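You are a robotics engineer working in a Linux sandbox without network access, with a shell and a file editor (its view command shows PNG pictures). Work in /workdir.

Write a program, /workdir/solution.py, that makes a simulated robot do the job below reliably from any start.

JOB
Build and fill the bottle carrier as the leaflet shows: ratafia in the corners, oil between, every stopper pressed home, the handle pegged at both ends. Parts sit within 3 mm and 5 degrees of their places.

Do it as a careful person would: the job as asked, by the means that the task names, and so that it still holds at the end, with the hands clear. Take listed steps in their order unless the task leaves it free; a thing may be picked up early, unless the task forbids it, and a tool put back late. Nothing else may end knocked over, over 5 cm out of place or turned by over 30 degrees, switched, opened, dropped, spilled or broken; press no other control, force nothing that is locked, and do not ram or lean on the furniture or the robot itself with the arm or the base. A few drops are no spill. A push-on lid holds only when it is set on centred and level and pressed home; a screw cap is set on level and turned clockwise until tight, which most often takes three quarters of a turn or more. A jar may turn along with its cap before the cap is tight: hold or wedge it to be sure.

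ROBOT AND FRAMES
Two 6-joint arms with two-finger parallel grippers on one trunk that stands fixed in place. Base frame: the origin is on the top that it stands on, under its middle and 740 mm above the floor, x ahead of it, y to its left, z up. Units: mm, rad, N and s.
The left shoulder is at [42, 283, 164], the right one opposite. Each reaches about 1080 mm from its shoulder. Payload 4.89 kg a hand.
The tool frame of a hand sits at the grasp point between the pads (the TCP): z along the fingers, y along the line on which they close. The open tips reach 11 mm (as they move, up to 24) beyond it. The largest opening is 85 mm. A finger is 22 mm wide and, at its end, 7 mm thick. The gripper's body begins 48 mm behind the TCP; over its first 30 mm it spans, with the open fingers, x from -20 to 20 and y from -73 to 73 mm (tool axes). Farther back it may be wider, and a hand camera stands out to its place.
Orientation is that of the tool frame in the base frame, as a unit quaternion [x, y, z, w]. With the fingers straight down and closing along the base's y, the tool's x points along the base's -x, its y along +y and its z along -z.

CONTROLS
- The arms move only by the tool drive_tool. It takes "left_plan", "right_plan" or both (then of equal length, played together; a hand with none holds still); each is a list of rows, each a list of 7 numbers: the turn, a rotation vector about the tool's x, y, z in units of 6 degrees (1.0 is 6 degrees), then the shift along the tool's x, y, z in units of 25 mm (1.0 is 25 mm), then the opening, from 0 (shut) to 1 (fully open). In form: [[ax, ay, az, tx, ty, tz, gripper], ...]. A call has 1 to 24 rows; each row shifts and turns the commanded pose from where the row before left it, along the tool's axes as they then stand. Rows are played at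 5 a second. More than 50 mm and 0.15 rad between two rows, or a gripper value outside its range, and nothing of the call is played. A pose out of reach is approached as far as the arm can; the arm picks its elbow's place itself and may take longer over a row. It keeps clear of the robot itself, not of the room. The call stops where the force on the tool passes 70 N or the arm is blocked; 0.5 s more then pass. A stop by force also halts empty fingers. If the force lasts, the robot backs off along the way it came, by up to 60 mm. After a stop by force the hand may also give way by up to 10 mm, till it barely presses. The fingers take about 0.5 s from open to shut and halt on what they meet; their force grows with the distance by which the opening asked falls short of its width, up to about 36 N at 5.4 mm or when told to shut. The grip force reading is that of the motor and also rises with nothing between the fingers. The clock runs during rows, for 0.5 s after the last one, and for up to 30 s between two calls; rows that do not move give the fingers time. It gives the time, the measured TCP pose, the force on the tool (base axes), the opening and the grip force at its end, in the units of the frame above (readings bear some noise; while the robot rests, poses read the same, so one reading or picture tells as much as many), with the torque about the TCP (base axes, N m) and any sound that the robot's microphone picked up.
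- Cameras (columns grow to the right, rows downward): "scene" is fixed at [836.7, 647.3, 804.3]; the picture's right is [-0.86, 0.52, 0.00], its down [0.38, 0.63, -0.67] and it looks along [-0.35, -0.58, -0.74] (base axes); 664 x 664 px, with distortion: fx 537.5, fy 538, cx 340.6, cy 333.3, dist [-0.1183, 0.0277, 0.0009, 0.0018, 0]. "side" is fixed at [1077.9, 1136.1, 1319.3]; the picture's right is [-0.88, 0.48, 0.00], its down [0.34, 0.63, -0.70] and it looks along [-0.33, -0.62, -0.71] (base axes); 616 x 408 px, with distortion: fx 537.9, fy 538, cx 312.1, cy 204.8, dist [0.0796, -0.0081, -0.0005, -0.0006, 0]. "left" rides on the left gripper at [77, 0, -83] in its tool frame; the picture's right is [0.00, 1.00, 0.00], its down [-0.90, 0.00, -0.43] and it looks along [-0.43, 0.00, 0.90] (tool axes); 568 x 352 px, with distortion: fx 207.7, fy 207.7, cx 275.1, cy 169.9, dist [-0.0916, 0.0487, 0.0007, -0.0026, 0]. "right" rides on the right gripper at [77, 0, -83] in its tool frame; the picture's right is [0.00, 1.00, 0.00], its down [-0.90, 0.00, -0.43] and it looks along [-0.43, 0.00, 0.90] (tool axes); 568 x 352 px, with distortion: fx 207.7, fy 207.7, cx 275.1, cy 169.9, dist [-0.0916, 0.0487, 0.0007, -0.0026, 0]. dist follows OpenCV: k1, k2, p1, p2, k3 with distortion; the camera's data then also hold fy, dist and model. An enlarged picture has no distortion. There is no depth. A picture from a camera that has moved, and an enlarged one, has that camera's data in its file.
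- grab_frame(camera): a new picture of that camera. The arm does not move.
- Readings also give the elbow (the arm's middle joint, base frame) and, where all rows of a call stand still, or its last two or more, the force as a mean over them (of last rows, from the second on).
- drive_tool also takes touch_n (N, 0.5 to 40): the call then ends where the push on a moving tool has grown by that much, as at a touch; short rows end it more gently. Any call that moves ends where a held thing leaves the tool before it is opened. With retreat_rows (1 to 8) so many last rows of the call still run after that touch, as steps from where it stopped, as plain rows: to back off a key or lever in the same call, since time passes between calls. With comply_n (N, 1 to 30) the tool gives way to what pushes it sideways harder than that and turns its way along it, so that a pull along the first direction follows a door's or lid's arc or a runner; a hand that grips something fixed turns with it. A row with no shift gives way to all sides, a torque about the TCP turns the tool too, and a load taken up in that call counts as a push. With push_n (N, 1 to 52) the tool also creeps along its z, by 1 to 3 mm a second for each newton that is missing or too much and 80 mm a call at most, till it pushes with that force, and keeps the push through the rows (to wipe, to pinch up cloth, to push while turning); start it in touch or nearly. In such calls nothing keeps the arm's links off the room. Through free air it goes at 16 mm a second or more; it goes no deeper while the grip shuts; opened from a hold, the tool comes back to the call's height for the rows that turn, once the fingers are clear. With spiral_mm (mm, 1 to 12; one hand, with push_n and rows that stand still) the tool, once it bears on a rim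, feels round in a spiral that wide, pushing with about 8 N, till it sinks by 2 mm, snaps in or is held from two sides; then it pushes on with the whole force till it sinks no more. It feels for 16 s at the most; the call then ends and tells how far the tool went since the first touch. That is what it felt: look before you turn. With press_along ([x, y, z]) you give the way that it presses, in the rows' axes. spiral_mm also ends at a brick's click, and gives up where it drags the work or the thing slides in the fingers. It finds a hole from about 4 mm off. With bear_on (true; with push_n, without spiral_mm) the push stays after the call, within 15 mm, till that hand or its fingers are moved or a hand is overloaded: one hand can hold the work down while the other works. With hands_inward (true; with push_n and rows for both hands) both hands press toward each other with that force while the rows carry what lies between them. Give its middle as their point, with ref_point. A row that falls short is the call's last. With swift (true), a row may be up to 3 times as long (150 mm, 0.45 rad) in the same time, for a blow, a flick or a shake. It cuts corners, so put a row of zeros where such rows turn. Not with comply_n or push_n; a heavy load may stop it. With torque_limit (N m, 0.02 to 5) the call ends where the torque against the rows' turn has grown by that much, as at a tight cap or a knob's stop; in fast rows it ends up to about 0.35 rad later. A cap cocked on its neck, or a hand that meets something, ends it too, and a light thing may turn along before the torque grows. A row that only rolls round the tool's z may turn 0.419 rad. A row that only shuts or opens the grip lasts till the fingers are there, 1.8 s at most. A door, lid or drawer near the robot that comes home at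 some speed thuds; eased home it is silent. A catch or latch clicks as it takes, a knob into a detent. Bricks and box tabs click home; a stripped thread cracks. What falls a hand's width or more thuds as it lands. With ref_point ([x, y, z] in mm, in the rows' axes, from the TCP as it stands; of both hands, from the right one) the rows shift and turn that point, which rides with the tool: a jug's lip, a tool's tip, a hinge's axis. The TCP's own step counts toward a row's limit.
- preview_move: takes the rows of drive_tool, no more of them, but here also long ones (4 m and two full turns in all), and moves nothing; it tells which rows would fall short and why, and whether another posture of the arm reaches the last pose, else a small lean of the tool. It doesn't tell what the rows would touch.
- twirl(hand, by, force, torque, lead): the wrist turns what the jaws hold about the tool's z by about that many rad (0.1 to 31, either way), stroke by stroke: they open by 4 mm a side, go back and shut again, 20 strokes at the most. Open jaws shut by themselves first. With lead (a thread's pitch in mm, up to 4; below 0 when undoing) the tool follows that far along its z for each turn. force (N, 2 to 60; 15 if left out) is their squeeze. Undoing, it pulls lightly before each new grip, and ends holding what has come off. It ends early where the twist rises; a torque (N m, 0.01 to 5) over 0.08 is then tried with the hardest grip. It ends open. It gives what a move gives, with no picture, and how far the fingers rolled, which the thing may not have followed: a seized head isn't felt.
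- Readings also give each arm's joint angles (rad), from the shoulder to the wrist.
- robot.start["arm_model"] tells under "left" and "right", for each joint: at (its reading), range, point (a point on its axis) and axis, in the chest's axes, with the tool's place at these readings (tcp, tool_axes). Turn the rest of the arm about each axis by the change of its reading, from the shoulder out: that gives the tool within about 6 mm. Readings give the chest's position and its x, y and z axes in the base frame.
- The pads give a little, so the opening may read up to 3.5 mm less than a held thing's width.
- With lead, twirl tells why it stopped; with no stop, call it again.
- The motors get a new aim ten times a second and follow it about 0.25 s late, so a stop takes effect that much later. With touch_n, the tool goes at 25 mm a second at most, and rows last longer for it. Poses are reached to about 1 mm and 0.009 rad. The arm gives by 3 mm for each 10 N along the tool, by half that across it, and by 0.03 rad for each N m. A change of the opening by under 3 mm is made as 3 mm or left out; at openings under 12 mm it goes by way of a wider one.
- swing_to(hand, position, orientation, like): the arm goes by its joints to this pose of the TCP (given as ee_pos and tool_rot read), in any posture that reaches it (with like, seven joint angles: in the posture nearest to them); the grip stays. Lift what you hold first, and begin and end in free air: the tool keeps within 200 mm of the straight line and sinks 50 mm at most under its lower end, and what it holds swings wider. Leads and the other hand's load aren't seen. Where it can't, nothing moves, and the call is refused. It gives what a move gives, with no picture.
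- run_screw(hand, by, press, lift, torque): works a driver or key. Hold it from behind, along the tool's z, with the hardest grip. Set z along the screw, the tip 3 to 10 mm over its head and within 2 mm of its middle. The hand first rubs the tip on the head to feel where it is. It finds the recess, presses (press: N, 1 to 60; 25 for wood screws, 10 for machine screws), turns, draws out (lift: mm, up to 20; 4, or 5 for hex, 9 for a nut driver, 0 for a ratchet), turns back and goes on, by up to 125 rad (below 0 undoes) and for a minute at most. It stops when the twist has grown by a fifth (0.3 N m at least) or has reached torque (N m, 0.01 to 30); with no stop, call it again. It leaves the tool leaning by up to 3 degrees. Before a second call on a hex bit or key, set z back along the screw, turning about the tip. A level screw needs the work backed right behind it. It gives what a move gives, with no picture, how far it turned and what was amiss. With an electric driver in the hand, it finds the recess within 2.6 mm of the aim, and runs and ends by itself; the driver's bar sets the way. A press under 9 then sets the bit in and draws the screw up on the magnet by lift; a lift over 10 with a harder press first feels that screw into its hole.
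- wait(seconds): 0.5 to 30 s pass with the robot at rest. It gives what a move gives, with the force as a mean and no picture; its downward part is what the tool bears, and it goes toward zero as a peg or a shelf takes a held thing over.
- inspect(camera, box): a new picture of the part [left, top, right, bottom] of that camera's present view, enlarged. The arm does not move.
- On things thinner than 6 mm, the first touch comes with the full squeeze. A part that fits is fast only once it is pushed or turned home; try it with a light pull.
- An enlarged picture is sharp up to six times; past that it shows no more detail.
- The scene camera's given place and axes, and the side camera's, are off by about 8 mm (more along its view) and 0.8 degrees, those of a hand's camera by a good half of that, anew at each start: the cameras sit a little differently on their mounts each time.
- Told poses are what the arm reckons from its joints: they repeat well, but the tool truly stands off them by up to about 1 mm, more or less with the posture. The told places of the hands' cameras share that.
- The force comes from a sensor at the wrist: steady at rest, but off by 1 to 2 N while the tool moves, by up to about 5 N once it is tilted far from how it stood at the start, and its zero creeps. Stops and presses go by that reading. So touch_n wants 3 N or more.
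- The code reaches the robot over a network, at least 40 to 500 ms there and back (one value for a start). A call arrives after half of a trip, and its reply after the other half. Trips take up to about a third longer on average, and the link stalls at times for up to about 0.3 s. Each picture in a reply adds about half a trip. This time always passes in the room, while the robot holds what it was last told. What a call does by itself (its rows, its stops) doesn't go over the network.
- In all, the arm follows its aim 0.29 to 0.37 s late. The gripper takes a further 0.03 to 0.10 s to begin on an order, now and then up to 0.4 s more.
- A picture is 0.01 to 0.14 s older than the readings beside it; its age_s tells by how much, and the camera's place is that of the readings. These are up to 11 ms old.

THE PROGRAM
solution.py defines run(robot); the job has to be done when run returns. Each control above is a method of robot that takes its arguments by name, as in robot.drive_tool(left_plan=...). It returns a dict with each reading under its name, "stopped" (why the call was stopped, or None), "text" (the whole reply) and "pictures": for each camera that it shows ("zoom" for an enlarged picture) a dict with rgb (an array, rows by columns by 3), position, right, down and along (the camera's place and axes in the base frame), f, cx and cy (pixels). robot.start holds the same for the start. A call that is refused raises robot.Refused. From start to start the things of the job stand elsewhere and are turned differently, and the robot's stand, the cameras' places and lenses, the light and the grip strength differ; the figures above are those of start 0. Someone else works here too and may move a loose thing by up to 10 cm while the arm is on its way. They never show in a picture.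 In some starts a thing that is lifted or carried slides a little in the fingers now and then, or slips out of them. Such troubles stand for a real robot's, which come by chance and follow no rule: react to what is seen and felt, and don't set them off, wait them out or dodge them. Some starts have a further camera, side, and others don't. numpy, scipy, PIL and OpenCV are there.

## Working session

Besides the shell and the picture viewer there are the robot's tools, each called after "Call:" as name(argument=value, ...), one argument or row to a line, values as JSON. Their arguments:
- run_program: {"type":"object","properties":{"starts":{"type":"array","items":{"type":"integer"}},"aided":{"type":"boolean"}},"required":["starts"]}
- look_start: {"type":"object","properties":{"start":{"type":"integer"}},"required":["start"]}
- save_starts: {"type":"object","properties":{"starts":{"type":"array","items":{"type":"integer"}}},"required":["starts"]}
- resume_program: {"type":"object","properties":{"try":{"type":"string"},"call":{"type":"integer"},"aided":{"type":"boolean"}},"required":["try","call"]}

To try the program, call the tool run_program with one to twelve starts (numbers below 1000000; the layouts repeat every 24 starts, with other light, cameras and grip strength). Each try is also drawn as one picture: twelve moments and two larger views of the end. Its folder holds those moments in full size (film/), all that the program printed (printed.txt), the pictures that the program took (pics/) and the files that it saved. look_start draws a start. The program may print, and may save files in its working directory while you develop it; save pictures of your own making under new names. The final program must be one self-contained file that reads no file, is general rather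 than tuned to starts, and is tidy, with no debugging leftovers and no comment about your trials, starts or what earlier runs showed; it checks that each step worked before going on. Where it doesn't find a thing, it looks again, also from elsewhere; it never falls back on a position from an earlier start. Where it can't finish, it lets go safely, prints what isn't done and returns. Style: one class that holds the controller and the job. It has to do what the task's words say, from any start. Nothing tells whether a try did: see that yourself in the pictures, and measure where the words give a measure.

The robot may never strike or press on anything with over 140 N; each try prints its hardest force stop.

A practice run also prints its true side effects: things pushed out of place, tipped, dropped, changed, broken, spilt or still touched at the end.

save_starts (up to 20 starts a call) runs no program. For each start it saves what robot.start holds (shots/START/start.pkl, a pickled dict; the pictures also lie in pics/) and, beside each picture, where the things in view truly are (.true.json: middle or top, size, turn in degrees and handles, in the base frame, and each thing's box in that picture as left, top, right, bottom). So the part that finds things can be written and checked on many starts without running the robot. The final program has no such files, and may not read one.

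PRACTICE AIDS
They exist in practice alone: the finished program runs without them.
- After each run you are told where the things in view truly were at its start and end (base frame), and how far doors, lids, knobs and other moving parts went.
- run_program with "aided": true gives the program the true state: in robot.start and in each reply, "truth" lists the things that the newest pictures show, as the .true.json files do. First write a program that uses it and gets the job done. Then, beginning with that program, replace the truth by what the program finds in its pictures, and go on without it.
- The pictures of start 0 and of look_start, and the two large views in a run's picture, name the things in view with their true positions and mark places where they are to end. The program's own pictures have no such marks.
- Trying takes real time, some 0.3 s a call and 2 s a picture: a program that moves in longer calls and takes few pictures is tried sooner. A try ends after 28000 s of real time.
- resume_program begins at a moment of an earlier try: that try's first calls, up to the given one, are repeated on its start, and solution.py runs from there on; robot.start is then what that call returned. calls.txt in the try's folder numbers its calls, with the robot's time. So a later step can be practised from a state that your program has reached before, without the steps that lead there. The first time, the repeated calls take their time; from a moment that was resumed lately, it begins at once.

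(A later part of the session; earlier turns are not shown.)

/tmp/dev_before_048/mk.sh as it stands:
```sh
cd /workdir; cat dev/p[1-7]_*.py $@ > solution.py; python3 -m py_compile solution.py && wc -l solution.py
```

```bash
cd /workdir; cat dev/p2_parts.py; cat dev/x_dev.py | head -120
```

```text
# ---------------------------------------------------------------- the parts
# Each part's origin is under its middle; a peg's is in the middle of its head.

SIDES = (1, -1)
RIM, FLOOR, CELL = 58.0, 6.0, 53.0
SOCKET_FACE, SOCKET_FLOOR, HOLE_HEIGHT = 99.7, 12.0, 36.0
BOTTLE_HEIGHT, CORK_HEIGHT, SHANK = 125.0, 29.0, 14.0
HANDLE_HEIGHT, BAR_HEIGHT, BAR_RADIUS = 175.0, 163.0, 9.0
PIN_TIP = 30.0
UPRIGHT, ALONG_X = np.eye(4), turn(Y * np.pi / 2)

BRIGHT = (1.0, 0.0, 0.0)
REDDER = (0.7, -1.0, 0.0)


def shape(blocks, edges, tone=None):
    """Tone is the mix of red, green and blue in which the part stands out from what is behind it."""
    return Bag(blocks=blocks, edges=edges, tone=tone, skin=skin(blocks, 12))


def boxy(blocks, pitch, tone=None):
    return shape(blocks, edges_of(blocks, pitch), tone)


def carrier_shape():
    blocks = [block(-85, 85, -58.5, 58.5, 0, FLOOR)]
    for s in SIDES:
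        blocks += [block(-85, 85, s * 50.5, s * 58.5, 0, RIM), block(s * 77, s * 85, -50.5, 50.5, 0, RIM),
                   block(s * 93.6, s * SOCKET_FACE, -18.4, 18.4, 0, RIM)]
        blocks += [block(s * 85, s * 93.6, t * 11.4, t * 18.4, 0, RIM) for t in SIDES]
    edges = edges_of(blocks, 2.5)
    return shape(blocks, edges[edges[:, 2] > 10], BRIGHT)


def divider_shape(half_length, slots, slots_up):
    cuts = [-half_length] + [x + s * 2.9 for x in slots for s in (-1, 1)] + [half_length]
    whole, cut = ((0, 25), (25, 50)) if slots_up else ((25, 50), (0, 25))
    blocks = [block(-half_length, half_length, -2.5, 2.5, *whole)]
    return boxy(blocks + [block(a, b, -2.5, 2.5, *cut) for a, b in zip(cuts[::2], cuts[1::2])], 1.5)


def bottle_shape():
    profile = [(0, 0), (20, 0), (22.1, 2.5), (21.9, 70), (20.6, 78), (16.5, 87), (12.2, 94), (11, 99),
               (11, 117), (12.5, 118.5), (12.5, 124.3), (11.8, 125), (0, 125)]
    edges = np.vstack([lathe(profile, 3), moved(shift(z=123.9), ring(8.35))])
    return shape([drum(22, 0, 74), drum(18, 74, 90), drum(12.5, 90, BOTTLE_HEIGHT)], edges)


def cork_shape():
    profile = [(0, 0), (7.4, 0), (8.3, 4), (8.3, SHANK), (13.5, SHANK), (13.5, 27.5), (12.05, CORK_HEIGHT), (0, CORK_HEIGHT)]
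    return shape([drum(8.3, 0, SHANK), drum(13.5, SHANK, 27.5)], lathe(profile, 2, sharp=(5, 6)))


def handle_shape():
    legs = [block(s * 85.3, s * 93.3, -11, 11, 0, HANDLE_HEIGHT) for s in SIDES]
    bar = shift(z=BAR_HEIGHT) @ ALONG_X
    edges = np.vstack([edges_of(legs, 2.5), moved(bar, lathe([(BAR_RADIUS, -83), (BAR_RADIUS, 83)], 4))])
    return shape(legs + placed(bar, [drum(BAR_RADIUS, -85.3, 85.3)]), edges)


def peg_shape():
    """The head is a cube with bevelled edges; the pin points along x."""
    rows = [moved(ALONG_X, lathe([(3.5, 9.5), (3.5, PIN_TIP - 3), (2, PIN_TIP), (0, PIN_TIP)], 1, facets=32))]
    faces = [s * axis for axis in (X, Y, Z) for s in SIDES]
    for face, next_face in ((a, b) for a in faces for b in faces if a @ b == 0):
        middle, along = face * 9 + next_face * 7.5, np.cross(face, next_face) * 7.5
        rows.append(ridge(middle - along, middle + along, face, unit(face + next_face), 1, False))
    return shape([block(-9, 9, -9, 9, -9, 9)] + placed(ALONG_X, [drum(3.5, 9, PIN_TIP)]), np.vstack(rows))


def leaflet_shape():
    """The origin is in the middle of the sheet's foot; it faces along x."""
    slope, sheet = turn(Y * -30 * DEG), [block(-6, 0, -210, 210, 0, 302)]
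    stand = [block(-215, -5, -210, 210, 0, 8), block(-150, -80, -170, 170, 0, 130)]
    return shape(placed(slope, sheet) + stand, moved(slope, edges_of(sheet, 5)), BRIGHT)


SHAPES = {
    "carrier": carrier_shape(),
    "long divider": divider_shape(76.6, (-CELL / 2, CELL / 2), True),
    "short divider": divider_shape(50.1, (0,), False),
    "bottle": bottle_shape(),
    "cork": cork_shape(),
    "handle": handle_shape(),
    "peg": peg_shape(),
    "leaflet": leaflet_shape(),
    "rack": boxy([block(-46, 46, -23, 23, 0, 12), block(-41, 41, -10, 10, 12, 24)], 3),
    "tray": boxy([block(-24, 24, -24, 24, 0, 18)], 3),
    "stand": boxy([block(-105, 105, -32, 32, 0, 12)] + [block(s * 79, s * 100, -17, 17, 12, 30) for s in SIDES], 3),
}


MOUTH = Bag(blocks=[], tone=None, edges=np.vstack([moved(shift(z=BOTTLE_HEIGHT - 0.9), ring(8.4)),
                                                   moved(shift(z=BOTTLE_HEIGHT), ring(12.1))]))

# A peg's hole, about the place of the peg.
HOLE = Bag(blocks=[], tone=None, edges=moved(shift(x=9) @ inv(ALONG_X), ring(3.85)))


def seats():
    """The places in the carrier, in the leaflet's order."""
    cells = [(x, y) for x in (0, CELL, -CELL) for y in (CELL / 2, -CELL / 2)]
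    places = [("long divider", flat(0, 0, 0, FLOOR))]
    places += [("short divider", flat(s * CELL / 2, 0, np.pi / 2, FLOOR)) for s in SIDES]
    places += [("bottle", flat(x, y, 0, FLOOR)) for x, y in cells]
    places += [("cork", flat(x, y, 0, FLOOR + BOTTLE_HEIGHT - SHANK)) for x, y in cells]
    places += [("handle", flat(0, 0, 0, SOCKET_FLOOR))]
    places += [("peg", flat(s * (SOCKET_FACE + 9), 0, np.pi * (s > 0), HOLE_HEIGHT)) for s in SIDES]
    return [Bag(kind=kind, pose=pose, oil=kind == "bottle" and pose[0, 3] == 0, part=None, pressed=False)
            for kind, pose in places]


def handling(grasps, hover, lookout, entry, turns, loose, held):
    """How a part is taken and put.

    hover: the height of the last look before it is taken; lookout and entry: where it is held, off its
    place, for a look at the carrier and before it goes in; turns: in how many turns about z it fits
    there; loose and held: how far (mm, degrees) it may be from where it is expected, on the table and
    in the fingers.
    """
    scale = np.array([1, 1, 1, DEG, DEG, DEG])
    return Bag(grasps=grasps, hover=hover, lookout=lookout, entry=entry, loose=loose * scale, held=held * scale,
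               turns=[turn(Z * 2 * np.pi * k / turns) for k in range(turns)])


def pinches(points, headings, thick, opening, leans=(0,), rolls=(0,), depth=0.0, floor=-np.inf, flaw=0.0, lying=UPRIGHT):
    """Grasps that put the tips of the shut fingers that deep beyond one of the points; angles in degrees.

    Leaning fingers are raised until their lower corners are above the floor. The flaw counts against a grasp.
    All is given for the part at the pose lying.
    """
    return [Bag(pose=inv(lying) @ hand_pose((x, y, max(z, floor + 11 * abs(np.sin(lean * DEG)))), heading * DEG)
                @ turn(X * roll * DEG) @ turn(Y * -lean * DEG) @ shift(z=depth - tip_reach(thick)),
                thick=thick, opening=opening, flaw=flaw)
            for x, y, z in points for roll in rolls for lean in leans for heading in headings]


# ---------------------------------------------------------------- the robot

POST = [drum(54, 0, 50), drum(32, 50, 100), block(-115, 64, -30, 30, 82, 118)] + placed(
    shift(z=110) @ turn(Y * -15 * DEG), [block(-32, 32, -32, 32, 0, 700)])


def walls(table_front, window_behind):
    """The window wall with its sill and the side wall. The robot has the window in its back, or across the table."""
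    blocks = [block(-500, -218, -900, 900, 0, 1200), block(-300, -117, -900, 900, 0, 300),
              block(-300, -107, -900, 900, 245, 305), block(-400, 900, -1100, -860, 0, 1200)]
    return placed(shift(np.clip(table_front - 703, -48, 0)) if window_behind else flat(618, 0, np.pi), blocks)


def tip_reach(width):
    """How far the fingertips stand beyond the TCP."""
    return 24.3 - 57.15 + np.sqrt(57.15 ** 2 - (width / 2 - 6.5) ** 2)


def hand_blocks(width):
    h, t = width / 2, tip_reach(width)
    blocks = [block(-20, 20, -min(78, 63 + width / 5), min(78, 63 + width / 5), -97, min(-48, t - 72)),
              drum(38, -142, -97), block(-57, -30, -25, 25, -126, -80)]
    for s in SIDES:
        blocks += [block(-11, 11, s * h, s * (h + 7), t - 38, t),
                   block(-12.5, 12.5, s * (h + 7), s * (h + 12.5), t - 40, t - 7),
                   block(-15, 15, s * h, s * (h + 34), t - 56, t - 39),
                   block(-19.5, 19.5, s * h * 0.6, s * min(78, h + 44), t - 72, t - 56)]
    return blocks


CAMERA_BODY = [block(38, 98, -19, 19, -126, -81)]


def pad_shape():
    """The edges of the open pads, as their hand's camera sees them."""
    rows = []
    for s in SIDES:
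        inner, outer = s * 42.75, s * 49.45
        rows += [ridge((x, y, -22), (x, y, 6), n1, n2, 0.8)
                 for x, y, n1, n2 in ((-11, inner, -s * Y, -X), (11, inner, -s * Y, X), (11, outer, X, s * Y))]
        rows += [ridge((11, s * 43.8, z), (11, s * 47.6, z), X, Z * np.sign(z), 0.25) for z in (7.95, -26.4)]
        rows.append(ridge((-7, inner, 11.1), (7, inner, 11.1), -s * Y, Z, 0.4))
    return Bag(blocks=[], edges=np.vstack(rows), tone=None)


PADS = pad_shape()


def arm_spheres(model):
    """Spheres round an arm's links at the model's joint readings: link, middle and radius."""
    p, axis = np.array(model["point"], float), np.array(model["axis"], float)
    aside, tool_z = unit(p[1] - p[0]), np.array(model["tool_axes"][2], float)
    elbow, wrist = p[3] + aside * 131, p[6] - tool_z * 100
    up = unit(elbow - p[1])
    bulge, heel = p[1] + aside * 22 + up * 53, p[1] - up * 43 + np.cross(axis[1], up) * 41
    links = [(0, p[0] - Z * 120, p[0] + Z * 20, 66), (0, p[0], p[1] + aside * 20, 62), (1, bulge, bulge, 65),
             (1, heel - aside * 29, heel + aside * 29, 25), (1, p[1], elbow, 53),
             (3, elbow + aside * 10, p[3], 58), (3, p[3], p[4], 65), (4, p[4] - aside * 20, p[5], 48),
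             (4, p[5] - unit(wrist - p[5]) * 20, wrist, 48), (5, wrist - tool_z * 20, p[6], 44)]
    rows = [np.r_[link, a + (b - a) * t, radius] for link, a, b, radius in links
            for t in np.linspace(0, 1, int(np.linalg.norm(b - a) / 30) + 2)]
    return np.array(rows)


HAND_SPHERES = np.array([[0, 0, -110, 48], [70, 0, -100, 36], [0, 45, -65, 38], [0, -45, -65, 38],
                         [0, 30, -10, 32], [0, -30, -10, 32]], float)


def link_poses(arm, angles):
    """How each link has moved from where the model has it."""
    poses, pose = [], np.eye(4)
    for point, axis, angle in zip(arm.points, arm.axes, angles - arm.at):
        joint = turn(axis * angle)
        joint[:3, 3] = point - joint[:3, :3] @ point
        pose = pose @ joint
        poses.append(pose)
    return np.array(poses)


def follow(arm, angles, goal, unwind=False):
    """The joint angles near the given ones that put the tool at the goal, or None."""
    for _ in range(30 if unwind else 8):
        poses = link_poses(arm, angles)
        tool = poses[-1] @ arm.tool
        error = np.r_[goal[:3, 3] - tool[:3, 3], 200 * cv2.Rodrigues(goal[:3, :3] @ tool[:3, :3].T)[0].ravel()]
        if np.linalg.norm(error) < 1.0:
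            angles = np.r_[angles[:-1], wrap(angles[-1])] if unwind else angles
            inside = (angles >= arm.range[:, 0] + 0.05) & (angles <= arm.range[:, 1] - 0.05)
            return angles if np.all(inside | ~arm.axes.any(axis=1)) else None
        axes = (poses[:, :3, :3] @ arm.axes[..., None])[..., 0]
        points = (poses[:, :3, :3] @ arm.points[..., None])[..., 0] + poses[:, :3, 3]
        slope = np.c_[np.cross(axes, tool[:3, 3] - points), 200 * axes].T
        step = slope.T @ np.linalg.solve(slope @ slope.T + 25 * np.eye(6), error)
        angles = angles + step / max(1.0, abs(step[:-1]).max() / 0.4)
    return None


def line(start, goal, pace=45.0, swing=0.13, laps=0, ease=False):
    """Poses on the straight way to the goal, one for each row; laps picks the way round."""
    spin = wrap(heading_of(goal) - heading_of(start)) + 2 * np.pi * laps
    rest = step_of(inv(start) @ turn(Z * -spin) @ goal)[3:]
    way = goal[:3, 3] - start[:3, 3]
    count = max(1, int(np.ceil(max(np.linalg.norm(way) / pace, (abs(spin) + np.linalg.norm(rest)) / swing))))
    speeds = np.r_[0.25, 0.6, np.ones(count - 1), 0.5, 0.15] if ease else np.ones(count)
    poses = []
    for t in np.cumsum(speeds) / speeds.sum():
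        pose = turn(Z * spin * t) @ start @ turn(rest * t)
        pose[:3, 3] = start[:3, 3] + way * t
        poses.append(pose)
    return poses


def board_pinches(places, flaw=0.0):
    return (pinches([(x, 0, 27) for x in places], BOTH_WAYS, 5, 22, flaw=flaw)
            + pinches([(x, 0, 33) for x in places], BOTH_WAYS, 5, 22, (15, -15, 28, -28, 40, -40), flaw=flaw))


BOTH_WAYS = (0, 180)
HANDLING = {
    "carrier": handling(pinches([(0, s * 54.5, 36) for s in SIDES], BOTH_WAYS, 8, 26), 150, None, None, 1,
                        (8, 8, 0, 0, 0, 4), (6, 2, 6, 3, 3, 2)),
    "long divider": handling(board_pinches([0]) + board_pinches((49, -49), 25), 90, Z * 74, Z * 74, 2,
                             (8, 8, 0, 2, 0, 5), (9, 0.7, 9, 0, 8, 0.7)),
    "short divider": handling(board_pinches((24, -24)), 70, Z * 74, Z * 74, 2,
                              (8, 8, 0, 2, 0, 5), (9, 0.7, 9, 0, 8, 0.7)),
    "bottle": handling(pinches([(0, 0, 121)], range(0, 360, 30), 25, 42, (0, 22, -25, -45), depth=21), 70, Z * 143, Z * 143, 12,
                       (8, 8, 0, 0, 0, 0), (6, 0.7, 8, 1, 6, 0)),
    "cork": handling(pinches([(0, 0, 16.5)], range(0, 360, 20), 27, 38, (0, 22, -22, -40), floor=14), 70, Z * 50, Z * 50, 12,
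                     (8, 8, 0, 0, 0, 0), (5, 0.7, 4, 0, 6, 0)),
    "handle": handling(pinches([(0, 0, BAR_HEIGHT)], BOTH_WAYS, 18, 50, (0, 18, -18, 33, -33), (0, 22, -22, 42, -42), 15), 90,
                       Z * 150, Z * 68, 2, (12, 12, 0, 7, 0, 5), (9, 0.7, 6, 6, 5, 1)),
    "peg": handling(pinches([(-4, 0, -3)], [0], 18, 32, [24]), 60, X * -50 + Z * 130, X * -36, 1,
                    (8, 8, 0, 0, 0, 25), (0, 0.7, 5, 0, 10, 2)),
}


def fallen_board_pinches(place):
    """Across a divider that lies flat, or on the faces of one that stands on its head."""
    flat_ways = [shift(0, s * 25, 2.5) @ turn(X * s * np.pi / 2) for s in SIDES]
    across = [grasp for lying in flat_ways for grasp in
              pinches([(0, 0, 0)], BOTH_WAYS, 50, 64, (32, -32, -45, -56), floor=0.3, lying=lying)]
    return across + pinches([(s * place, 0, 18) for s in SIDES], BOTH_WAYS, 5, 22, (135, -135))


def shifting(grasps, *rests):
    """Grasps that serve to move a part, though not to put it in, and the ways in which it may be laid down."""
    return Bag(grasps=grasps, rests=rests)


SHIFTING = {
    "long divider": shifting(fallen_board_pinches(49), ALONG_X, inv(ALONG_X)),
    "short divider": shifting(fallen_board_pinches(24), ALONG_X, inv(ALONG_X)),
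    "bottle": shifting(HANDLING["bottle"].grasps + pinches([(0, 0, 56)], [0], 44, 62, (-45, -33, -57), depth=10, flaw=20)
                       + pinches([(0, 0, 56)], [180], 44, 62, (45, 33), depth=10, flaw=20), UPRIGHT),
    "cork": shifting(pinches([(0, 0, 21.5)], range(0, 360, 60), 27, 38, (55, -55, 90, -90, 148, -148), depth=1),
                     UPRIGHT, ALONG_X, inv(ALONG_X)),
    "handle": shifting(HANDLING["handle"].grasps
                       + pinches([(s * 89.3, 0, 105) for s in SIDES], (90, 270), 8, 26, (38, -38, 52, -52), depth=3, flaw=30),
                       UPRIGHT),
    "peg": shifting(pinches([(0, 0, -3)], BOTH_WAYS, 18, 32, (0, 20, -20, 35, -35, -50), floor=-7.5)
                    + pinches([(10.5, 0, -4)], (90, 270), 39, 51, (0, 20, -20, 33, -33, -45), floor=-7.5), UPRIGHT),
}


def way_out(part, tool):
    """The direction in which the fingers leave a part at that pose: up, but between the pads if it lies askew."""
    return unit(Z - tool[:3, 1] * tool[2, 1]) if askew(part) else Z




# ================================================================ development logging
import zlib as _zl, base64 as _b64, pickle as _pk, time as _tm, traceback as _tb, os as _os
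_J = Bag(job=None, n=0, fits=[], views={}, checks={})
def _P(p): return '(%.1f %.1f %.1f|%.1f t%.1f)' % (*p[:3, 3], yaw_of(p) / DEG, tilt_of(p) / DEG)
def _F(v, n=1): return '[' + ' '.join('%.*f' % (n, x) for x in v) + ']'
_LOG = open('log.txt', 'w')
def _say(*a): print('%6.1f #%d' % (_J.job.read['t'], _J.n), *a, file=_LOG, flush=True)
_print = print
def print(*a, **k):
    if not k: _say('PRINT', *a)
    if 'could not go on' in str(a): _say('  WHY', [l for l in _J.job.read['text'].split('\n') if not l.startswith(('t:', 'chest'))])
    _print(*a, **k)
class _Robot:
    def __init__(s, r): s.r = r; s.start = r.start; s.Refused = r.Refused
    def __getattr__(s, k):
        def f(**kw):
            _J.n += 1
            return getattr(s.r, k)(**kw)
        return f
_fit = fit
def fit(part, guess, views, span, pivot=(0, 0, 0), blockers=(), budget=2500):
    r = _fit(part, guess, views, span, pivot, blockers, budget)
    if budget not in (600, 800) and part is not PADS and _J.job.carrier is not None:
        name = ([k for k in SHAPES if SHAPES[k] is part] + ['other'])[0]
        d = step_of(shift(*-np.array(pivot, float)) @ inv(guess) @ r.pose @ shift(*pivot))
        _say('  fit%d %s %s sh %.2f n %d d' % (len(_J.fits), name, [v.id for v in views], r.share, r.count), _F(d[:3]), _F(d[3:] / DEG), _P(r.pose))
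        _J.fits.append(dict(kind=name, guess=guess, pose=r.pose, span=span, pivot=pivot, blockers=list(blockers), views=[(v.id, v.pose) for v in views]))
    return r
def _wrap(name, before=None, after=None):
    old = getattr(CarrierJob, name)
    def new(s, *a, **k):
        try:
            if before: before(s, *a, **k)
        except Exception as e: _say('LOGERR', name, e)
        r = old(s, *a, **k)
        try:
            if after: after(s, r, *a, **k)
        except Exception as e: _say('LOGERR', name, e)
        return r
    setattr(CarrierJob, name, new)
def _snap(s, v, *a):
    v.id = len(_J.views)
    _J.views[v.id] = dict(jpg=cv2.imencode('.jpg', v.rgb, [1, 97])[1], f=v.f, centre=v.centre, hand=v.hand, tool=v.tool, blockers=list(v.blockers), mount=s.mount[v.hand], call=_J.n)
_wrap('snap', after=_snap)
_wrap('drive', after=lambda s, r, h, p, width=None, **o: (r or o or width is not None) and _say('  drive', h, o, 'w', width, '->', s.width(h), _P(s.tool(h)), 'F', _F(s.force(h)), (r or '').replace('the force on the tool changed by as much as was asked; the commanded pose now lies on the row', 'TOUCH')[:(34 if r and 'as much as' in r else 200)], ''))
_wrap('drive', after=lambda s, r, *a, **k: [_say('  EXTRA', k, s.read[k]) for k in s.read if k not in _KNOWN and not any(w in k for w in ('mean force', 'joints allow', 'stopped in row'))])
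_KNOWN = {'t', 'text', 'stopped', 'pictures', 'chest position', 'chest axes', 'truth'} | {h + '_' + k for h in HANDS for k in ('ee_pos', 'tool_rot', 'force', 'torque', 'width', 'grasp_force', 'joint angles', 'elbow')}
def _state(j): return _pk.dumps({k: ({h: {a: (np.zeros(b.shape, 'u1') if a == 'rgb' else b) for a, b in v[h].items()} for h in HANDS} if k == 'lens' else v) for k, v in vars(j).items() if k not in ('robot', 'skins', 'read', 'lift_hands', 'survey', 'work')})
def _check(s, *a): _J.checks[_J.n] = _zl.compress(_state(s)); _say('CHECK')
_wrap('fill', before=_check)
_wrap('make_room', before=_check)
_wrap('lift_hands', before=_check)
_wrap('pick', after=_check)
_wrap('drive', after=lambda s, r, h, *a, **k: getattr(_J, 'g', None) is not None and _J.e.append(_F(step_of(inv(s.tool(h)) @ _J.g)[:3], 1)))
_wrap('settle', before=lambda s, h, g, *a: vars(_J).update(n0=_J.n, g=g, e=[]), after=lambda s, r, h, g, *a: _say('  settle', ''.join(_J.e[:-1]), _F(step_of(inv(s.tool(h)) @ g)[:3], 2), _F(step_of(inv(s.tool(h)) @ g)[3:] / DEG, 2)))
_wrap('pick', before=lambda s, o: _say('PICK', o.hand, o.thing.kind, _P(o.thing.pose), 'heading %.0f tilt %.0f' % (heading_of(o.lifted) / DEG, tilt_of(o.lifted) / DEG), 'cpu %.0f' % _tm.process_time()))
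_wrap('spiral', after=lambda s, r, h, *a: _say('  SPIRAL', _P(s.tool(h)), [l for l in s.read['text'].split('\n') if not l.startswith(('left_', 'right_', 't:', 'chest'))]))
_wrap('set_down', before=lambda s, h, p: _say('SETDOWN', h, _P(p)))
_wrap('watch', after=lambda s, r, h, *a: _say('  watch', r, _P(s.tool(s.other(h)))))
_wrap('slide_in', after=lambda s, r, h, t, b, *a, **k: _say('  slide_in', r, 'short %.2f' % s.short_of(h, t, b)))
_wrap('take_stock', after=lambda s, r, *a: _say('STOCK', r, ' '.join(t.kind[:6] + _P(t.pose) for t in s.things if t.where == 'table' or t.kind in ('carrier', 'leaflet'))))
_trace = trace
def trace(kind, views, table, known, cloud):
    r = _trace(kind, views, table, known, cloud)
    _say('TRACE fit%d' % len(_J.fits), kind, [v.id for v in views], 'cloud', len(cloud), _F(cloud.mean(0)), '->', _P(r.pose), 'zz %.2f sh %.2f merit %.2f n %d' % (r.pose[2, 2], r.share, r.merit, r.count), 'low %.1f' % apply(r.pose, SHAPES[kind].skin)[:, 2].min())
    _J.fits.append(dict(kind=kind, guess=r.pose, pose=r.pose, span=np.zeros(6), pivot=np.zeros(3), blockers=list(known), views=[(v.id, v.pose) for v in views], cloud=cloud))
    return r
_wrap('survey', after=_check)
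def run(robot):
    if '_RESUME' in globals():
        j = _J.job = CarrierJob.__new__(CarrierJob)
        vars(j).update(_pk.loads(_zl.decompress(_b64.b64decode(_RESUME[1]))), robot=_Robot(robot), skins={}, read=robot.start)
        _J.n = _RESUME[0]
        for old, new in zip(j.seats, seats()): old.pose = new.pose
        vars(j).setdefault('upset', set())
        if '_patch' in globals(): _patch(j)
        _skip = set() if '_SURVEY' in globals() else {'lift_hands', 'survey'}
        for name in list(_skip):
            setattr(j, name, lambda name=name: delattr(j, name))
    else:
        j = _J.job = CarrierJob(_Robot(robot))
    try:
        j.work()
    except Exception:
        _say(_tb.format_exc()); _print(_tb.format_exc()[-500:])
    _pk.dump(dict(checks=_J.checks, fits=_J.fits, views=_J.views, things=j.things, mount=j.mount, table=j.table, job={k: v for k, v in vars(j).items() if k not in ('robot', 'skins', 'lift_hands', 'survey', 'work', 'clear_part')}), open('dev.pkl', 'wb'))
```

```bash
cd /workdir; sed -n 140,260p runs/050_start69/log.txt | grep -v "drive left {} w 85.0\|drive right {} w 85.0" | cut -c1-200; ls runs/050_start69 runs/050_start69/film | head -30
```

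```text
 983.5 #355 TRACE fit17 bottle [68, 69, 70, 71, 72, 73] cloud 888 [567.3 -157.7 28.5] -> (519.5 -178.2 22.0|140.5 t90.0) zz 0.00 sh 0.81 merit 0.50 n 685 low 0.0
 983.5 #355 CHECK
 983.5 #355 CHECK
 983.5 #355 PICK right bottle (466.9 -433.4 0.0|0.0 t0.0) heading -30 tilt 0 cpu 110
1002.0 #356   drive right {} w 42 -> 42.0 (410.8 -256.6 510.0|-179.7 t0.2) F [0.9 -0.5 0.5]  
1006.0 #358   fit18 other [74] sh 0.73 n 149 d [0.5 -0.0 0.0] [0.0 0.0 0.0] (467.4 -433.5 0.0|0.0 t0.0)
1008.9 #359   settle  [0.23 0.25 0.02] [0.03 0.11 0.09]
1011.4 #360   drive right {'touch_n': 6} w None -> 42.0 (467.4 -433.5 123.7|150.1 t0.1) F [0.1 -0.9 0.5]  
1011.4 #360   settle  [-0.01 0.04 -0.28] [0.03 0.11 0.09]
1013.1 #361   drive right {} w 0 -> 24.8 (467.2 -433.4 124.0|150.1 t0.1) F [-0.6 -0.5 2.0]  
1015.5 #362 CHECK
1024.2 #365   fit19 other [75] sh 0.85 n 353 d [-0.1 -0.5 0.0] [0.0 0.0 -0.0] (590.4 -306.9 0.0|64.7 t0.0)
1024.2 #366   fit20 other [76] sh 0.80 n 144 d [-0.7 0.0 0.4] [-0.1 0.0 0.0] (587.9 -248.0 148.9|34.4 t0.2)
1024.2 #366   fit21 other [76] sh 0.79 n 143 d [-0.7 0.0 0.5] [-0.1 -0.0 0.0] (587.9 -248.1 149.0|34.4 t0.2)
1031.6 #368   drive right {'touch_n': 6} w None -> 24.8 (590.2 -247.1 193.4|-145.0 t0.1) F [0.2 -0.2 -1.0]  
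1041.0 #373   settle [0.3 -0.6 -0.1][0.3 -0.6 -0.1][0.7 0.3 0.2] [0.58 -0.36 0.70] [-0.12 -0.24 0.19]
1043.1 #374   drive right {'touch_n': 4} w None -> 24.8 (589.2 -246.3 176.8|-145.0 t0.1) F [0.5 -1.1 -1.8]  
1047.0 #375   drive right {'touch_n': 6} w None -> 24.8 (589.5 -246.1 130.0|-145.0 t0.0) F [0.8 -0.3 -1.1] stopped in row 14 (right hand): TO 
1047.0 #375   slide_in True short 0.70
1048.8 #376   drive right {} w 38 -> 38.0 (589.4 -246.1 130.1|-145.0 t0.1) F [0.8 -0.1 0.8]  
1051.6 #378   fit22 other [77] sh 0.86 n 393 d [0.3 0.2 0.0] [0.0 0.0 -0.0] (590.3 -306.6 0.0|64.7 t0.0)
1051.6 #379   fit23 other [78] sh 0.97 n 93 d [-0.2 0.3 0.0] [0.0 0.0 0.0] (588.6 -246.2 6.0|0.0 t0.0)
1051.6 #379 CHECK
1051.6 #379 PICK right bottle (643.3 170.4 0.0|0.0 t0.0) heading 30 tilt 0 cpu 118
1060.0 #380   drive right {} w 42 -> 42.0 (588.8 -246.1 199.9|-145.0 t0.1) F [-0.3 0.2 -0.2]  
1067.3 #383   fit24 other [79] sh 0.75 n 154 d [0.6 1.3 0.0] [0.0 0.0 0.0] (643.9 171.7 0.0|0.0 t0.0)
1070.2 #384   settle  [0.00 0.18 0.92] [0.22 0.06 -0.09]
1072.6 #385   drive right {'touch_n': 6} w None -> 42.0 (644.1 171.6 124.0|-150.1 t0.2) F [0.0 -1.0 0.9]  
1072.6 #385   settle  [0.14 0.15 0.02] [0.22 0.06 -0.09]
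1074.3 #386   drive right {} w 0 -> 24.4 (644.0 171.7 124.5|-150.1 t0.2) F [0.2 -0.4 1.7]  
1076.7 #387 CHECK
1087.4 #390   fit25 other [80] sh 0.99 n 345 d [-0.1 -0.2 0.0] [0.0 0.0 -0.1] (590.4 -306.7 0.0|64.7 t0.0)
1087.4 #391   fit26 other [81] sh 0.83 n 150 d [-0.6 0.2 0.3] [0.2 -0.0 0.0] (637.3 -269.7 149.6|64.5 t0.6)
1087.4 #391   fit27 other [81] sh 0.83 n 149 d [-0.7 0.2 0.4] [0.2 -0.1 0.0] (637.3 -269.7 149.7|64.5 t0.6)
1094.7 #393   drive right {'touch_n': 6} w None -> 24.4 (638.0 -269.8 194.5|-115.5 t0.2) F [0.1 -0.1 -1.3]  
1102.3 #397   settle [0.6 -0.3 -0.2][-0.8 -0.5 0.2] [-0.59 -0.42 -0.87] [-0.12 0.17 -0.04]
1104.5 #398   drive right {'touch_n': 4} w None -> 24.4 (636.4 -268.8 176.5|-115.5 t0.3) F [0.6 0.0 -2.1]  
1108.3 #399   drive right {'touch_n': 6} w None -> 24.4 (636.9 -268.8 130.4|-115.5 t0.2) F [0.8 -0.5 -0.9] stopped in row 14 (right hand): TO 
1108.3 #399   slide_in True short 0.73
1110.1 #400   drive right {} w 38 -> 37.6 (636.9 -268.7 130.5|-115.5 t0.3) F [0.6 -0.7 1.1]  
1112.8 #402   fit28 other [82] sh 0.96 n 282 d [-0.0 -0.2 0.0] [0.0 0.0 0.0] (590.6 -306.9 0.0|64.7 t0.0)
1112.8 #403   fit29 other [83] sh 0.95 n 91 d [-0.1 0.0 0.0] [0.0 0.0 0.0] (636.8 -269.3 6.0|0.0 t0.0)
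1112.8 #403 CHECK
1112.8 #403 PICK right bottle (487.4 119.2 0.0|0.0 t0.0) heading 30 tilt 0 cpu 124
1120.7 #404   drive right {} w 42 -> 41.6 (636.4 -268.7 200.3|-115.5 t0.2) F [0.0 -0.9 0.9]  
1127.7 #407   fit30 other [84] sh 0.83 n 169 d [0.6 0.9 0.0] [0.0 0.0 0.0] (488.0 120.1 0.0|0.0 t0.0)
1130.5 #408   settle  [-0.08 0.26 -1.28] [-0.14 0.08 0.13]
1132.8 #409   drive right {'touch_n': 6} w None -> 41.6 (487.9 119.9 122.7|-149.9 t0.3) F [0.2 -0.5 0.4]  
1132.8 #409   settle  [-0.20 0.07 -1.28] [-0.25 0.05 0.13]
1134.6 #410   drive right {} w 0 -> 24.8 (487.9 120.0 122.9|-149.9 t0.1) F [-1.0 0.8 1.4]  
1137.0 #411 CHECK
1146.7 #414   fit31 other [85] sh 0.81 n 303 d [0.1 0.1 0.0] [0.0 0.0 0.1] (590.5 -306.7 0.0|64.8 t0.0)
1146.7 #415   fit32 other [86] sh 0.86 n 155 d [-0.5 0.1 0.8] [-0.3 -0.2 -0.0] (543.6 -344.5 149.7|34.6 t0.7)
1146.7 #415   fit33 other [86] sh 0.88 n 158 d [-0.6 0.2 1.0] [-0.3 -0.2 0.0] (543.6 -344.5 149.8|34.6 t0.6)
1154.3 #417   drive right {'touch_n': 6} w None -> 24.8 (544.3 -343.3 192.7|-144.8 t0.2) F [0.2 0.0 -1.2]  
1163.5 #422   settle [0.2 0.4 -0.0][0.2 0.4 0.5][0.7 1.4 -0.3] [-0.76 0.67 0.25] [0.35 -0.01 -0.38]
1165.7 #423   drive right {'touch_n': 4} w None -> 24.8 (543.9 -343.2 174.8|-145.4 t0.4) F [0.1 0.0 -1.6]  
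1169.6 #424   drive right {'touch_n': 6} w None -> 24.8 (544.5 -343.1 129.1|-145.4 t0.4) F [0.6 -0.3 -1.8] stopped in row 14 (right hand): TO 
1169.6 #424   slide_in True short 1.25
1171.3 #425   drive right {} w 38 -> 38.0 (544.5 -343.1 129.3|-145.4 t0.4) F [0.4 -0.3 0.3]  
1174.1 #427   fit34 other [87] sh 0.74 n 284 d [-0.0 0.1 0.0] [0.0 0.0 0.1] (590.4 -306.7 0.0|64.9 t0.0)
1174.1 #428   fit35 other [88] sh 0.97 n 93 d [-0.1 0.4 0.0] [0.0 0.0 0.0] (543.5 -342.1 6.0|0.0 t0.0)
1174.1 #428 CHECK
1174.1 #428 PICK right bottle (519.5 -178.2 22.0|140.5 t90.0) heading 24 tilt 45 cpu 132
1182.7 #429   drive right {} w 62 -> 62.0 (543.9 -342.9 198.6|-145.4 t0.4) F [0.2 -1.1 0.0]  
1187.7 #431   fit36 other [89] sh 0.68 n 85 d [-1.2 0.3 0.0] [0.0 -0.0 0.2] (575.8 -152.8 22.0|0.2 t0.0)
1190.5 #432   settle  [0.48 -0.31 -0.08] [0.05 0.07 -0.18]
1193.0 #433   drive right {'touch_n': 6} w None -> 62.0 (577.6 -152.1 30.2|-156.5 t44.9) F [3.4 1.9 0.0]  
1193.0 #433   settle  [0.36 0.06 -0.20] [0.05 0.07 -0.18]
1194.7 #434   drive right {} w 0 -> 43.9 (577.8 -152.1 30.5|-156.5 t44.9) F [3.5 1.0 -0.3]  
1197.1 #435 CHECK
1197.1 #435 SETDOWN right (519.5 -178.2 0.0|140.5 t0.0)
1208.2 #438   settle  [-0.42 0.21 -0.03] [-0.00 0.02 0.14]
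1212.0 #439   drive right {'touch_n': 4} w None -> 43.6 (513.5 -173.4 64.6|140.4 t45.1) F [1.2 -0.1 -1.2] stopped in row 14 (right hand): TO 
1213.7 #440   drive right {} w 62 -> 62.4 (512.4 -173.0 64.7|140.4 t45.1) F [1.6 0.3 0.0]  
1218.5 #443   fit37 other [90] sh 0.69 n 90 d [-1.9 -0.0 0.0] [0.0 0.0 0.0] (521.3 -179.8 0.0|140.5 t0.0)
1218.5 #443 PICK right bottle (521.3 -179.8 0.0|140.5 t0.0) heading 21 tilt 0 cpu 136
1224.1 #444   drive right {} w 42 -> 42.4 (512.9 -172.4 134.2|140.4 t45.1) F [1.9 0.2 0.6]  
1229.7 #446   fit38 other [91] sh 0.74 n 151 d [0.8 -0.7 0.0] [0.0 0.0 0.0] (521.1 -178.8 0.0|140.5 t0.0)
1239.5 #451   settle [-0.1 0.2 0.1][0.1 0.2 0.0][0.0 -0.1 0.0] [0.01 -0.05 -0.08] [-0.02 0.11 0.21]
1242.0 #452   drive right {'touch_n': 6} w None -> 42.4 (521.2 -178.5 123.9|-159.3 t0.1) F [1.0 -0.9 1.1]  
1242.0 #452   settle  [0.18 -0.20 -0.08] [-0.02 0.11 0.21]
1243.8 #453   drive right {} w 0 -> 24.8 (521.2 -178.6 124.2|-159.3 t0.1) F [0.5 -1.1 1.3]  
1246.2 #454 CHECK
1254.3 #457   fit39 other [92] sh 0.96 n 322 d [-0.0 -0.1 0.0] [0.0 0.0 -0.2] (590.4 -306.8 0.0|64.7 t0.0)
1254.3 #458   fit40 other [93] sh 0.77 n 138 d [0.7 -0.1 0.9] [0.0 0.1 0.0] (591.8 -366.0 150.1|155.0 t0.3)
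1254.3 #458   fit41 other [93] sh 0.73 n 131 d [0.9 -0.1 1.0] [0.1 0.2 0.0] (591.7 -366.0 150.2|155.0 t0.3)
1261.7 #460   drive right {'touch_n': 6} w None -> 24.8 (593.1 -366.5 193.0|155.0 t0.4) F [0.3 -0.7 -1.3]  
1271.0 #465   settle [-0.4 0.2 -0.0][0.4 0.3 -0.1][-0.0 1.5 -0.5] [-0.28 0.49 0.47] [0.34 0.02 0.11]
1273.1 #466   drive right {'touch_n': 4} w None -> 24.8 (591.1 -366.9 176.3|155.0 t0.2) F [0.3 -0.9 -2.2]  
1277.0 #467   drive right {'touch_n': 6} w None -> 24.8 (591.6 -366.9 130.7|155.0 t0.4) F [1.0 -0.8 -1.7] stopped in row 14 (right hand): TO 
1277.0 #467   slide_in True short 1.67
1278.8 #468   drive right {} w 38 -> 38.0 (591.7 -366.9 130.9|155.0 t0.4) F [0.8 -0.8 0.1]  
1281.5 #470   fit42 other [94] sh 0.92 n 303 d [-0.2 0.3 0.0] [0.0 0.0 -0.0] (590.0 -306.8 0.0|64.7 t0.0)
1281.5 #471   fit43 other [95] sh 0.94 n 90 d [0.3 -0.1 0.0] [0.0 0.0 0.0] (591.0 -365.9 6.0|0.0 t0.0)
1281.5 #471 Traceback (most recent call last):
  File "solution.py", line 2137, in run
    j.work()
    ~~~~~~^^
  File "solution.py", line 2040, in work
    while not self.attempt(self.lift_hands, self.survey, self.build):
              ~~~~~~~~~~~~^^^^^^^^^^^^^^^^^^^^^^^^^^^^^^^^^^^^^^^^^^
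  File "solution.py", line 2031, in attempt
    step()
    ~~~~^^
  File "solution.py", line 2018, in build
    self.fill(seat)
    ~~~~~~~~~^^^^^^
  File "solution.py", line 2165, in _fill
    if seat.kind == 'cork': raise SystemError('end of test')
                            ^^^^^^^^^^^^^^^^^^^^^^^^^^^^^^^^
SystemError: end of test

runs/050_start69:
calls.txt
dev.pkl
film
film.png
log.txt
pics
printed.txt
solution.py

runs/050_start69/film:
00_0s.png
01_44s.png
02_71s.png
03_144s.png
04_218s.png
05_279s.png
06_401s.png
07_521s.png
08_723s.png
09_1006s.png
10_1121s.png
11_1283s.png
```

```bash
cd /workdir; cp -r dev /tmp/dev_before_051; cat dev/sim.py | head -80; cat dev/res.py; grep -n "CHECK" runs/047_start159/log.txt | tail -8; grep -n "CHECK\|PRINT" runs/047_start97/log.txt | tail -22 | cut -c1-150; grep -n "CHECK\|PRINT" runs/047_start144/log.txt | tail -22 | cut -c1-150
```

```text
# offline kinematic dry run of the planning: python3 dev/sim.py [v] layouts...
exec(open('/workdir/dev/lib.py').read())
import copy,traceback
WORLDS=pickle.load(open('/workdir/dev/worlds.pkl','rb'))
def fit(part,guess,*a,**k): return Bag(pose=guess,share=1,count=100)
def why(j,hand,pose,width,skip=(),carried=None,rival=None,q=None):
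    q=j.posture(hand,pose) if q is None else q
    if q is None: return 'no IK'
    out=[]; pts=apply(pose,j.hand_skin(width)); m,r=j.spheres(hand,q); L=slice(0,-6)
    for name,bl in [('post',POST),('walls',j.walls)]+[(t.kind,placed(t.pose,SHAPES[t.kind].blocks)) for t in j.things if t.where!='hand' and not any(t is s for s in skip)]:
        a,b=distance_to(bl,pts).min(),(distance_to(bl,m[L])-r[L]).min()
        c=99 if carried is None else distance_to(bl,apply(pose,carried)).min()
        if min(a,b,c)<6: out.append(f'{name} h{a:.0f} a{b:.0f} c{c:.0f}')
    if rival is not None:
        g=(np.linalg.norm(m[:,None]-rival[0],axis=2)-r[:,None]-rival[1]).min()-12
        if g<6: out.append(f'rival {g:.0f}')
    return f'q{q[0]:.2f}/{q[1]:.2f}/{q[6]:.1f} '+'; '.join(out)
class Sim(CarrierJob):
    def __init__(s,n,verbose=False,jitter=None):
        st=start(n%24); CarrierJob.__init__(s,Bag(start=st)); s.read=dict(st); s.n=n; s.v=verbose
        w=copy.deepcopy(WORLDS[n%24]); vars(s).update(w); s.carrier=s.all_of('carrier')[0]; s.walls=walls(s.table[...,0].max(),abs(yaw_of(s.all_of('leaflet')[0].pose))<np.pi/2); s.first=True
        s.notes=[]; s.least=99; s.rows=0; s.target=None; s.checks=[]
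    def say(s,*a):
        if s.v: print('   ',*a)
    def note(s,m): s.notes.append(m); s.say('NOTE',m)
    def drive(s,hand,poses,width=None,**o):
        k=len(s.clear_part(hand,poses))
        if k<len(poses): s.note(f'GUARD {hand} in {sys._getframe(2).f_code.co_name}/{sys._getframe(3).f_code.co_name} '+why(s,hand,poses[k],s.jaws[hand],rival=s.rival(hand)))
        s.jaws[hand]=s.jaws[hand] if width is None else width
        q=s.angles(hand); rv=s.rival(hand); bl=s.obstacles(); worst=(99,None,None)
        for p in poses:
            q2=follow(s.arms[hand],q,p)
            if q2 is None: s.note(f'UNREACHABLE {hand} {P3(p)} in {sys._getframe(2).f_code.co_name}/{sys._getframe(3).f_code.co_name}'); break
            q=q2; m,r=s.spheres(hand,q); s.rows+=1
            c=min((distance_to(bl,m[:-6])-r[:-6]).min(),(np.linalg.norm(m[:,None]-rv[0],axis=2)-r[:,None]-rv[1]).min())
            if c<worst[0]: worst=(c,p,q)
            s.read.update({hand+'_ee_pos':p[:3,3],hand+'_tool_rot':Rotation.from_matrix(p[:3,:3]).as_quat(),hand+'_joint angles':q})
        if worst[0]<0: s.note(f'ARMHIT {hand} {worst[0]:.0f} in {sys._getframe(2).f_code.co_name}/{sys._getframe(3).f_code.co_name} '+why(s,hand,worst[1],s.jaws[hand],rival=rv,q=worst[2]))
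        s.least=min(s.least,worst[0]); s.aim[hand]=poses[-1]
        t=s.load[hand] or s.target
        s.read[hand+'_width']=(s.target or t.grasp).thick if t and s.jaws[hand]==0 else s.jaws[hand]
    def feel(s,hand,way,force,pace=4):
        f=sys._getframe(1); name=f.f_code.co_name; L=f.f_locals; hit=False
        if name=='slide_in' and force==6: way=unit(way)*s.short_of(hand,L['target'],L['back']); hit=True
        if name=='set_down': way=unit(way)*(np.linalg.norm(way)-6); hit=True
        if name=='press_cork': way=Z*(L['top']+tip_reach(0)-s.tool(hand)[2,3]); hit=True
        s.drive(hand,line(s.aim[hand],shift(*way)@s.aim[hand],10)); return hit
    def look(s,*a,**k): return Bag(pose=np.eye(4))
    def measure(s,*a,**k): pass
    def measure_grip(s,*a,**k): pass
    def snap(s,*a): return Bag()
    def survey(s):
        if not s.first:
            for h in HANDS: s.park(h)
            return
        s.first=False
        v=s.scan([(430, 265, h) for h in (120, 0, -120)] + [(440, 130, h) for h in (-179, -60, 60)])
        if len(v)<12: s.note('VIEWS %d'%len(v))
    def pick(s,hold):
        hand,thing,grasp=hold.hand,hold.thing,hold.grasp.pose
        s.say('PICK',hand,thing.kind,P3(thing.pose),'heading %.0f lean %.0f'%(heading_of(thing.pose@grasp)/DEG,tilt_of(grasp)/DEG),'cpu %.0f'%time.process_time())
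        s.target=hold.grasp
        try: CarrierJob.pick(s,hold)
        finally: s.target=None
    def set_down(s,hand,pose):
        t=s.load[hand]; d=step_of(inv(t.pose)@pose); s.note(f'moved {t.kind} {np.linalg.norm(d[:2]):.0f}mm {d[5]/DEG:.0f}deg'); CarrierJob.set_down(s,hand,pose)
    def watch(s,*a):
        r=CarrierJob.watch(s,*a)
        if not r: s.note('NOWATCH '+s.load[a[0]].kind)
        return r
    def play(s):
        t=time.process_time(); err=''
        try: s.lift_hands(); s.survey(); s.build(); s.lift_hands(); s.survey()
        except Trouble as e:
            tb=traceback.extract_tb(e.__traceback__); err=f'FAIL {e} in '+'/'.join(f.name for f in tb[2:] )+f' seat {sum(x.part is not None for x in s.seats)}'
            s.tb=e.__traceback__
            while s.tb.tb_next: s.tb=s.tb.tb_next
            s.loc=s.tb.tb_frame.f_locals
        print(s.n,err or 'ok','least %.0f rows %d cpu %.0f'%(s.least,s.rows,time.process_time()-t),s.notes,flush=True)
        return s
# usage: res.py RUN CALL [extra files]: builds solution.py that resumes from that checkpoint
import sys,glob,pickle,zlib,base64,os,numpy as np
D=pickle.load(open(glob.glob(f'/workdir/runs/{sys.argv[1]}*/dev.pkl')[0],'rb')); n=int(sys.argv[2])
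if n in D.get('checks',{}): z=D['checks'][n]
else:
    print('final state used; checks:',list(D.get('checks',{})))
    st={k:v for k,v in D['job'].items() if k!='read'}
    for h in st['lens']: st['lens'][h]['rgb']=np.zeros(st['lens'][h]['rgb'].shape,'u1')
    z=zlib.compress(pickle.dumps(st))
open('/tmp/x_res.py','w').write(f'_RESUME = ({n}, {base64.b64encode(z)!r})\n')
os.system('sh /workdir/dev/mk.sh dev/x_dev.py /tmp/x_res.py '+' '.join(sys.argv[3:]))
512:1874.2 #686 CHECK
520:1899.4 #696 CHECK
521:1902.2 #697 CHECK
552:2102.6 #763 CHECK
553:2102.6 #763 CHECK
561:2140.8 #771 CHECK
569:2163.1 #779 CHECK
570:2166.2 #780 CHECK
244: 741.4 #293 CHECK
252: 763.7 #301 CHECK
255: 772.5 #304 PRINT Trouble: the carrier is not where it should be
256: 772.5 #304 CHECK
270: 846.7 #332 CHECK
271: 846.7 #332 CHECK
274: 859.0 #335 PRINT Trouble: the carrier is not where it should be
275: 859.0 #335 CHECK
281: 885.1 #346 CHECK
307:1019.5 #399 CHECK
308:1019.5 #399 CHECK
316:1052.0 #407 CHECK
319:1061.0 #410 PRINT Trouble: the carrier is not where it should be
320:1061.0 #410 CHECK
326:1082.3 #418 CHECK
352:1217.8 #471 CHECK
353:1217.8 #471 CHECK
361:1256.3 #480 CHECK
364:1265.3 #483 PRINT Trouble: the carrier is not where it should be
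365:1265.3 #483 CHECK
371:1286.6 #491 CHECK
372:1294.3 #493 PRINT Not done: bottle not in place; cork not in place; cork not in place; cork not in place; cork not in place; cork not in place; co
212: 572.1 #258 CHECK
220: 596.8 #267 CHECK
232: 630.2 #284 CHECK
240: 648.6 #291 CHECK
241: 650.8 #292 PRINT Trouble: the bottle slipped out of the fingers
242: 650.8 #292 CHECK
269: 782.4 #346 CHECK
270: 782.4 #346 CHECK
271: 782.4 #346 PRINT Trouble: no bottle was found within reach
272: 782.4 #346 CHECK
273: 782.4 #346 CHECK
300: 917.3 #398 CHECK
301: 917.3 #398 CHECK
302: 917.3 #398 PRINT Trouble: no bottle was found within reach
303: 917.3 #398 CHECK
304: 917.3 #398 CHECK
331:1053.4 #450 CHECK
332:1053.4 #450 CHECK
333:1053.4 #450 PRINT Trouble: no bottle was found within reach
334:1053.4 #450 CHECK
335:1053.4 #450 CHECK
336:1053.4 #450 PRINT Not done: bottle not in place; cork not in place; cork not in place; cork not in place; cork not in place; cork not in place; co
```

```bash
cd /workdir; export OMP_NUM_THREADS=1 OPENBLAS_NUM_THREADS=1; sh dev/mk.sh dev/x_dev.py; tail -5 dev/sim.py; head -12 dev/lib.py | cut -c1-200; (nohup python3 dev/sim.py $(seq 0 23) > /tmp/sim_all.txt 2>&1 &) ; sleep 5; python3 dev/res.py 047_start97 293
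```

```text
2140 solution.py
if __name__=='__main__' and sys.argv[0].endswith('sim.py'):
    ns=[int(a) for a in sys.argv[1:] if a.isdigit()] or list(range(24))
    import multiprocessing as mp
    cv2.setNumThreads(1)
    with mp.Pool(2) as p: p.map(_one,ns,1)
import pickle,sys,time,glob,json
sys.path.insert(0,"/workdir/dev")
for _f in sorted(glob.glob('/workdir/dev/p[1-4]_*.py')): exec(compile(open(_f).read(),_f,'exec'))
_s=open('/workdir/dev/meas.py').read(); exec(_s[_s.index('from mont'):].replace('def edges(','def edges0(').replace('def ray(','def ray0('))
def draw(view,items,z=1,gamma=.8):
    im=cv2.resize((255*(view.rgb[:,:,::-1]/255.)**gamma).astype('u1'),None,fx=z,fy=z,interpolation=cv2.INTER_CUBIC)
    for it in items:
        part,pose=it[:2]; m=match(part,pose,view,2,it[2] if len(it)>2 else ())
        for p,f,o in zip(project(view,apply(pose,m.points)),m.found,m.offset):
            cv2.circle(im,tuple(np.round((p+.5)*z-.5).astype(int).tolist()),1 if z>1.5 else 0,(0,255,0) if f and abs(o)<1.2 else (255,0,255),-1)
    return im
def P3(p): return '(%.1f %.1f %.1f | %.2f tilt %.2f)'%(*p[:3,3],yaw_of(p)/DEG,tilt_of(p)/DEG)
2141 solution.py
```

Call:
resume_program(
  try="047_start97",
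  call=293,
)

```text
start 97: the program ran to its end; ended at 1415 s after 256 calls; force stops 0; side effects: none; picture: runs/051_start97/film.png
truly, at the start (base frame, mm): wooden bottle carrier middle [416.0, -69.0, 29.0], turned 6.0 degrees; long divider middle [384.0, -306.0, 37.0], turned 73.0 degrees; short divider middle [469.0, -332.0, 37.0], turned 73.0 degrees; short divider middle [427.0, -319.0, 37.0], turned 73.0 degrees; small ratafia bottle middle [419.0, -180.0, 63.0], turned 90.0 degrees; small oil bottle middle [542.0, -290.0, 63.0], turned 114.0 degrees; small ratafia bottle middle [541.0, -382.0, 63.0], turned -135.0 degrees; small ratafia bottle middle [527.0, 74.0, 63.0], turned 106.0 degrees; small oil bottle middle [554.0, 233.0, 63.0], turned 118.0 degrees; small ratafia bottle middle [627.0, 144.0, 63.0], turned 111.0 degrees; carrier handle middle [474.0, 356.0, 100.0], turned -173.0 degrees; handle peg middle [665.0, -59.0, 9.0], turned -60.0 degrees; handle peg middle [612.0, 78.0, 9.0], turned 55.0 degrees; cork stopper middle [457.0, 73.0, 21.0], turned 101.0 degrees; cork stopper middle [447.0, 120.0, 21.0], turned 101.0 degrees; cork stopper middle [438.0, 167.0, 21.0], turned 101.0 degrees
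truly, at the end (base frame, mm): wooden bottle carrier middle [516.0, -70.0, 29.0], turned 45.0 degrees; long divider middle [516.0, -69.0, 31.0], turned -135.0 degrees; short divider middle [497.0, -88.0, 31.0], turned 135.0 degrees; short divider middle [535.0, -50.0, 31.0], turned 135.0 degrees; small ratafia bottle middle [535.0, -13.0, 69.0], turned 75.0 degrees; small oil bottle middle [535.0, -87.0, 69.0], turned 130.0 degrees; small ratafia bottle middle [498.0, -126.0, 69.0], turned -150.0 degrees; small ratafia bottle middle [460.0, -88.0, 69.0], turned 152.0 degrees; small oil bottle middle [498.0, -50.0, 69.0], turned 73.0 degrees; small ratafia bottle middle [572.0, -51.0, 69.0], turned 66.0 degrees; carrier handle middle [516.0, -69.0, 100.0], turned -135.0 degrees; handle peg middle [445.0, -141.0, 35.0], turned -135.0 degrees; handle peg middle [586.0, 1.0, 35.0], turned 45.0 degrees; cork stopper middle [572.0, -51.0, 132.0], turned 116.0 degrees; cork stopper middle [535.0, -13.0, 132.0], turned 146.0 degrees; cork stopper middle [498.0, -50.0, 132.0], turned 86.0 degrees
The carrier is built and filled.
```

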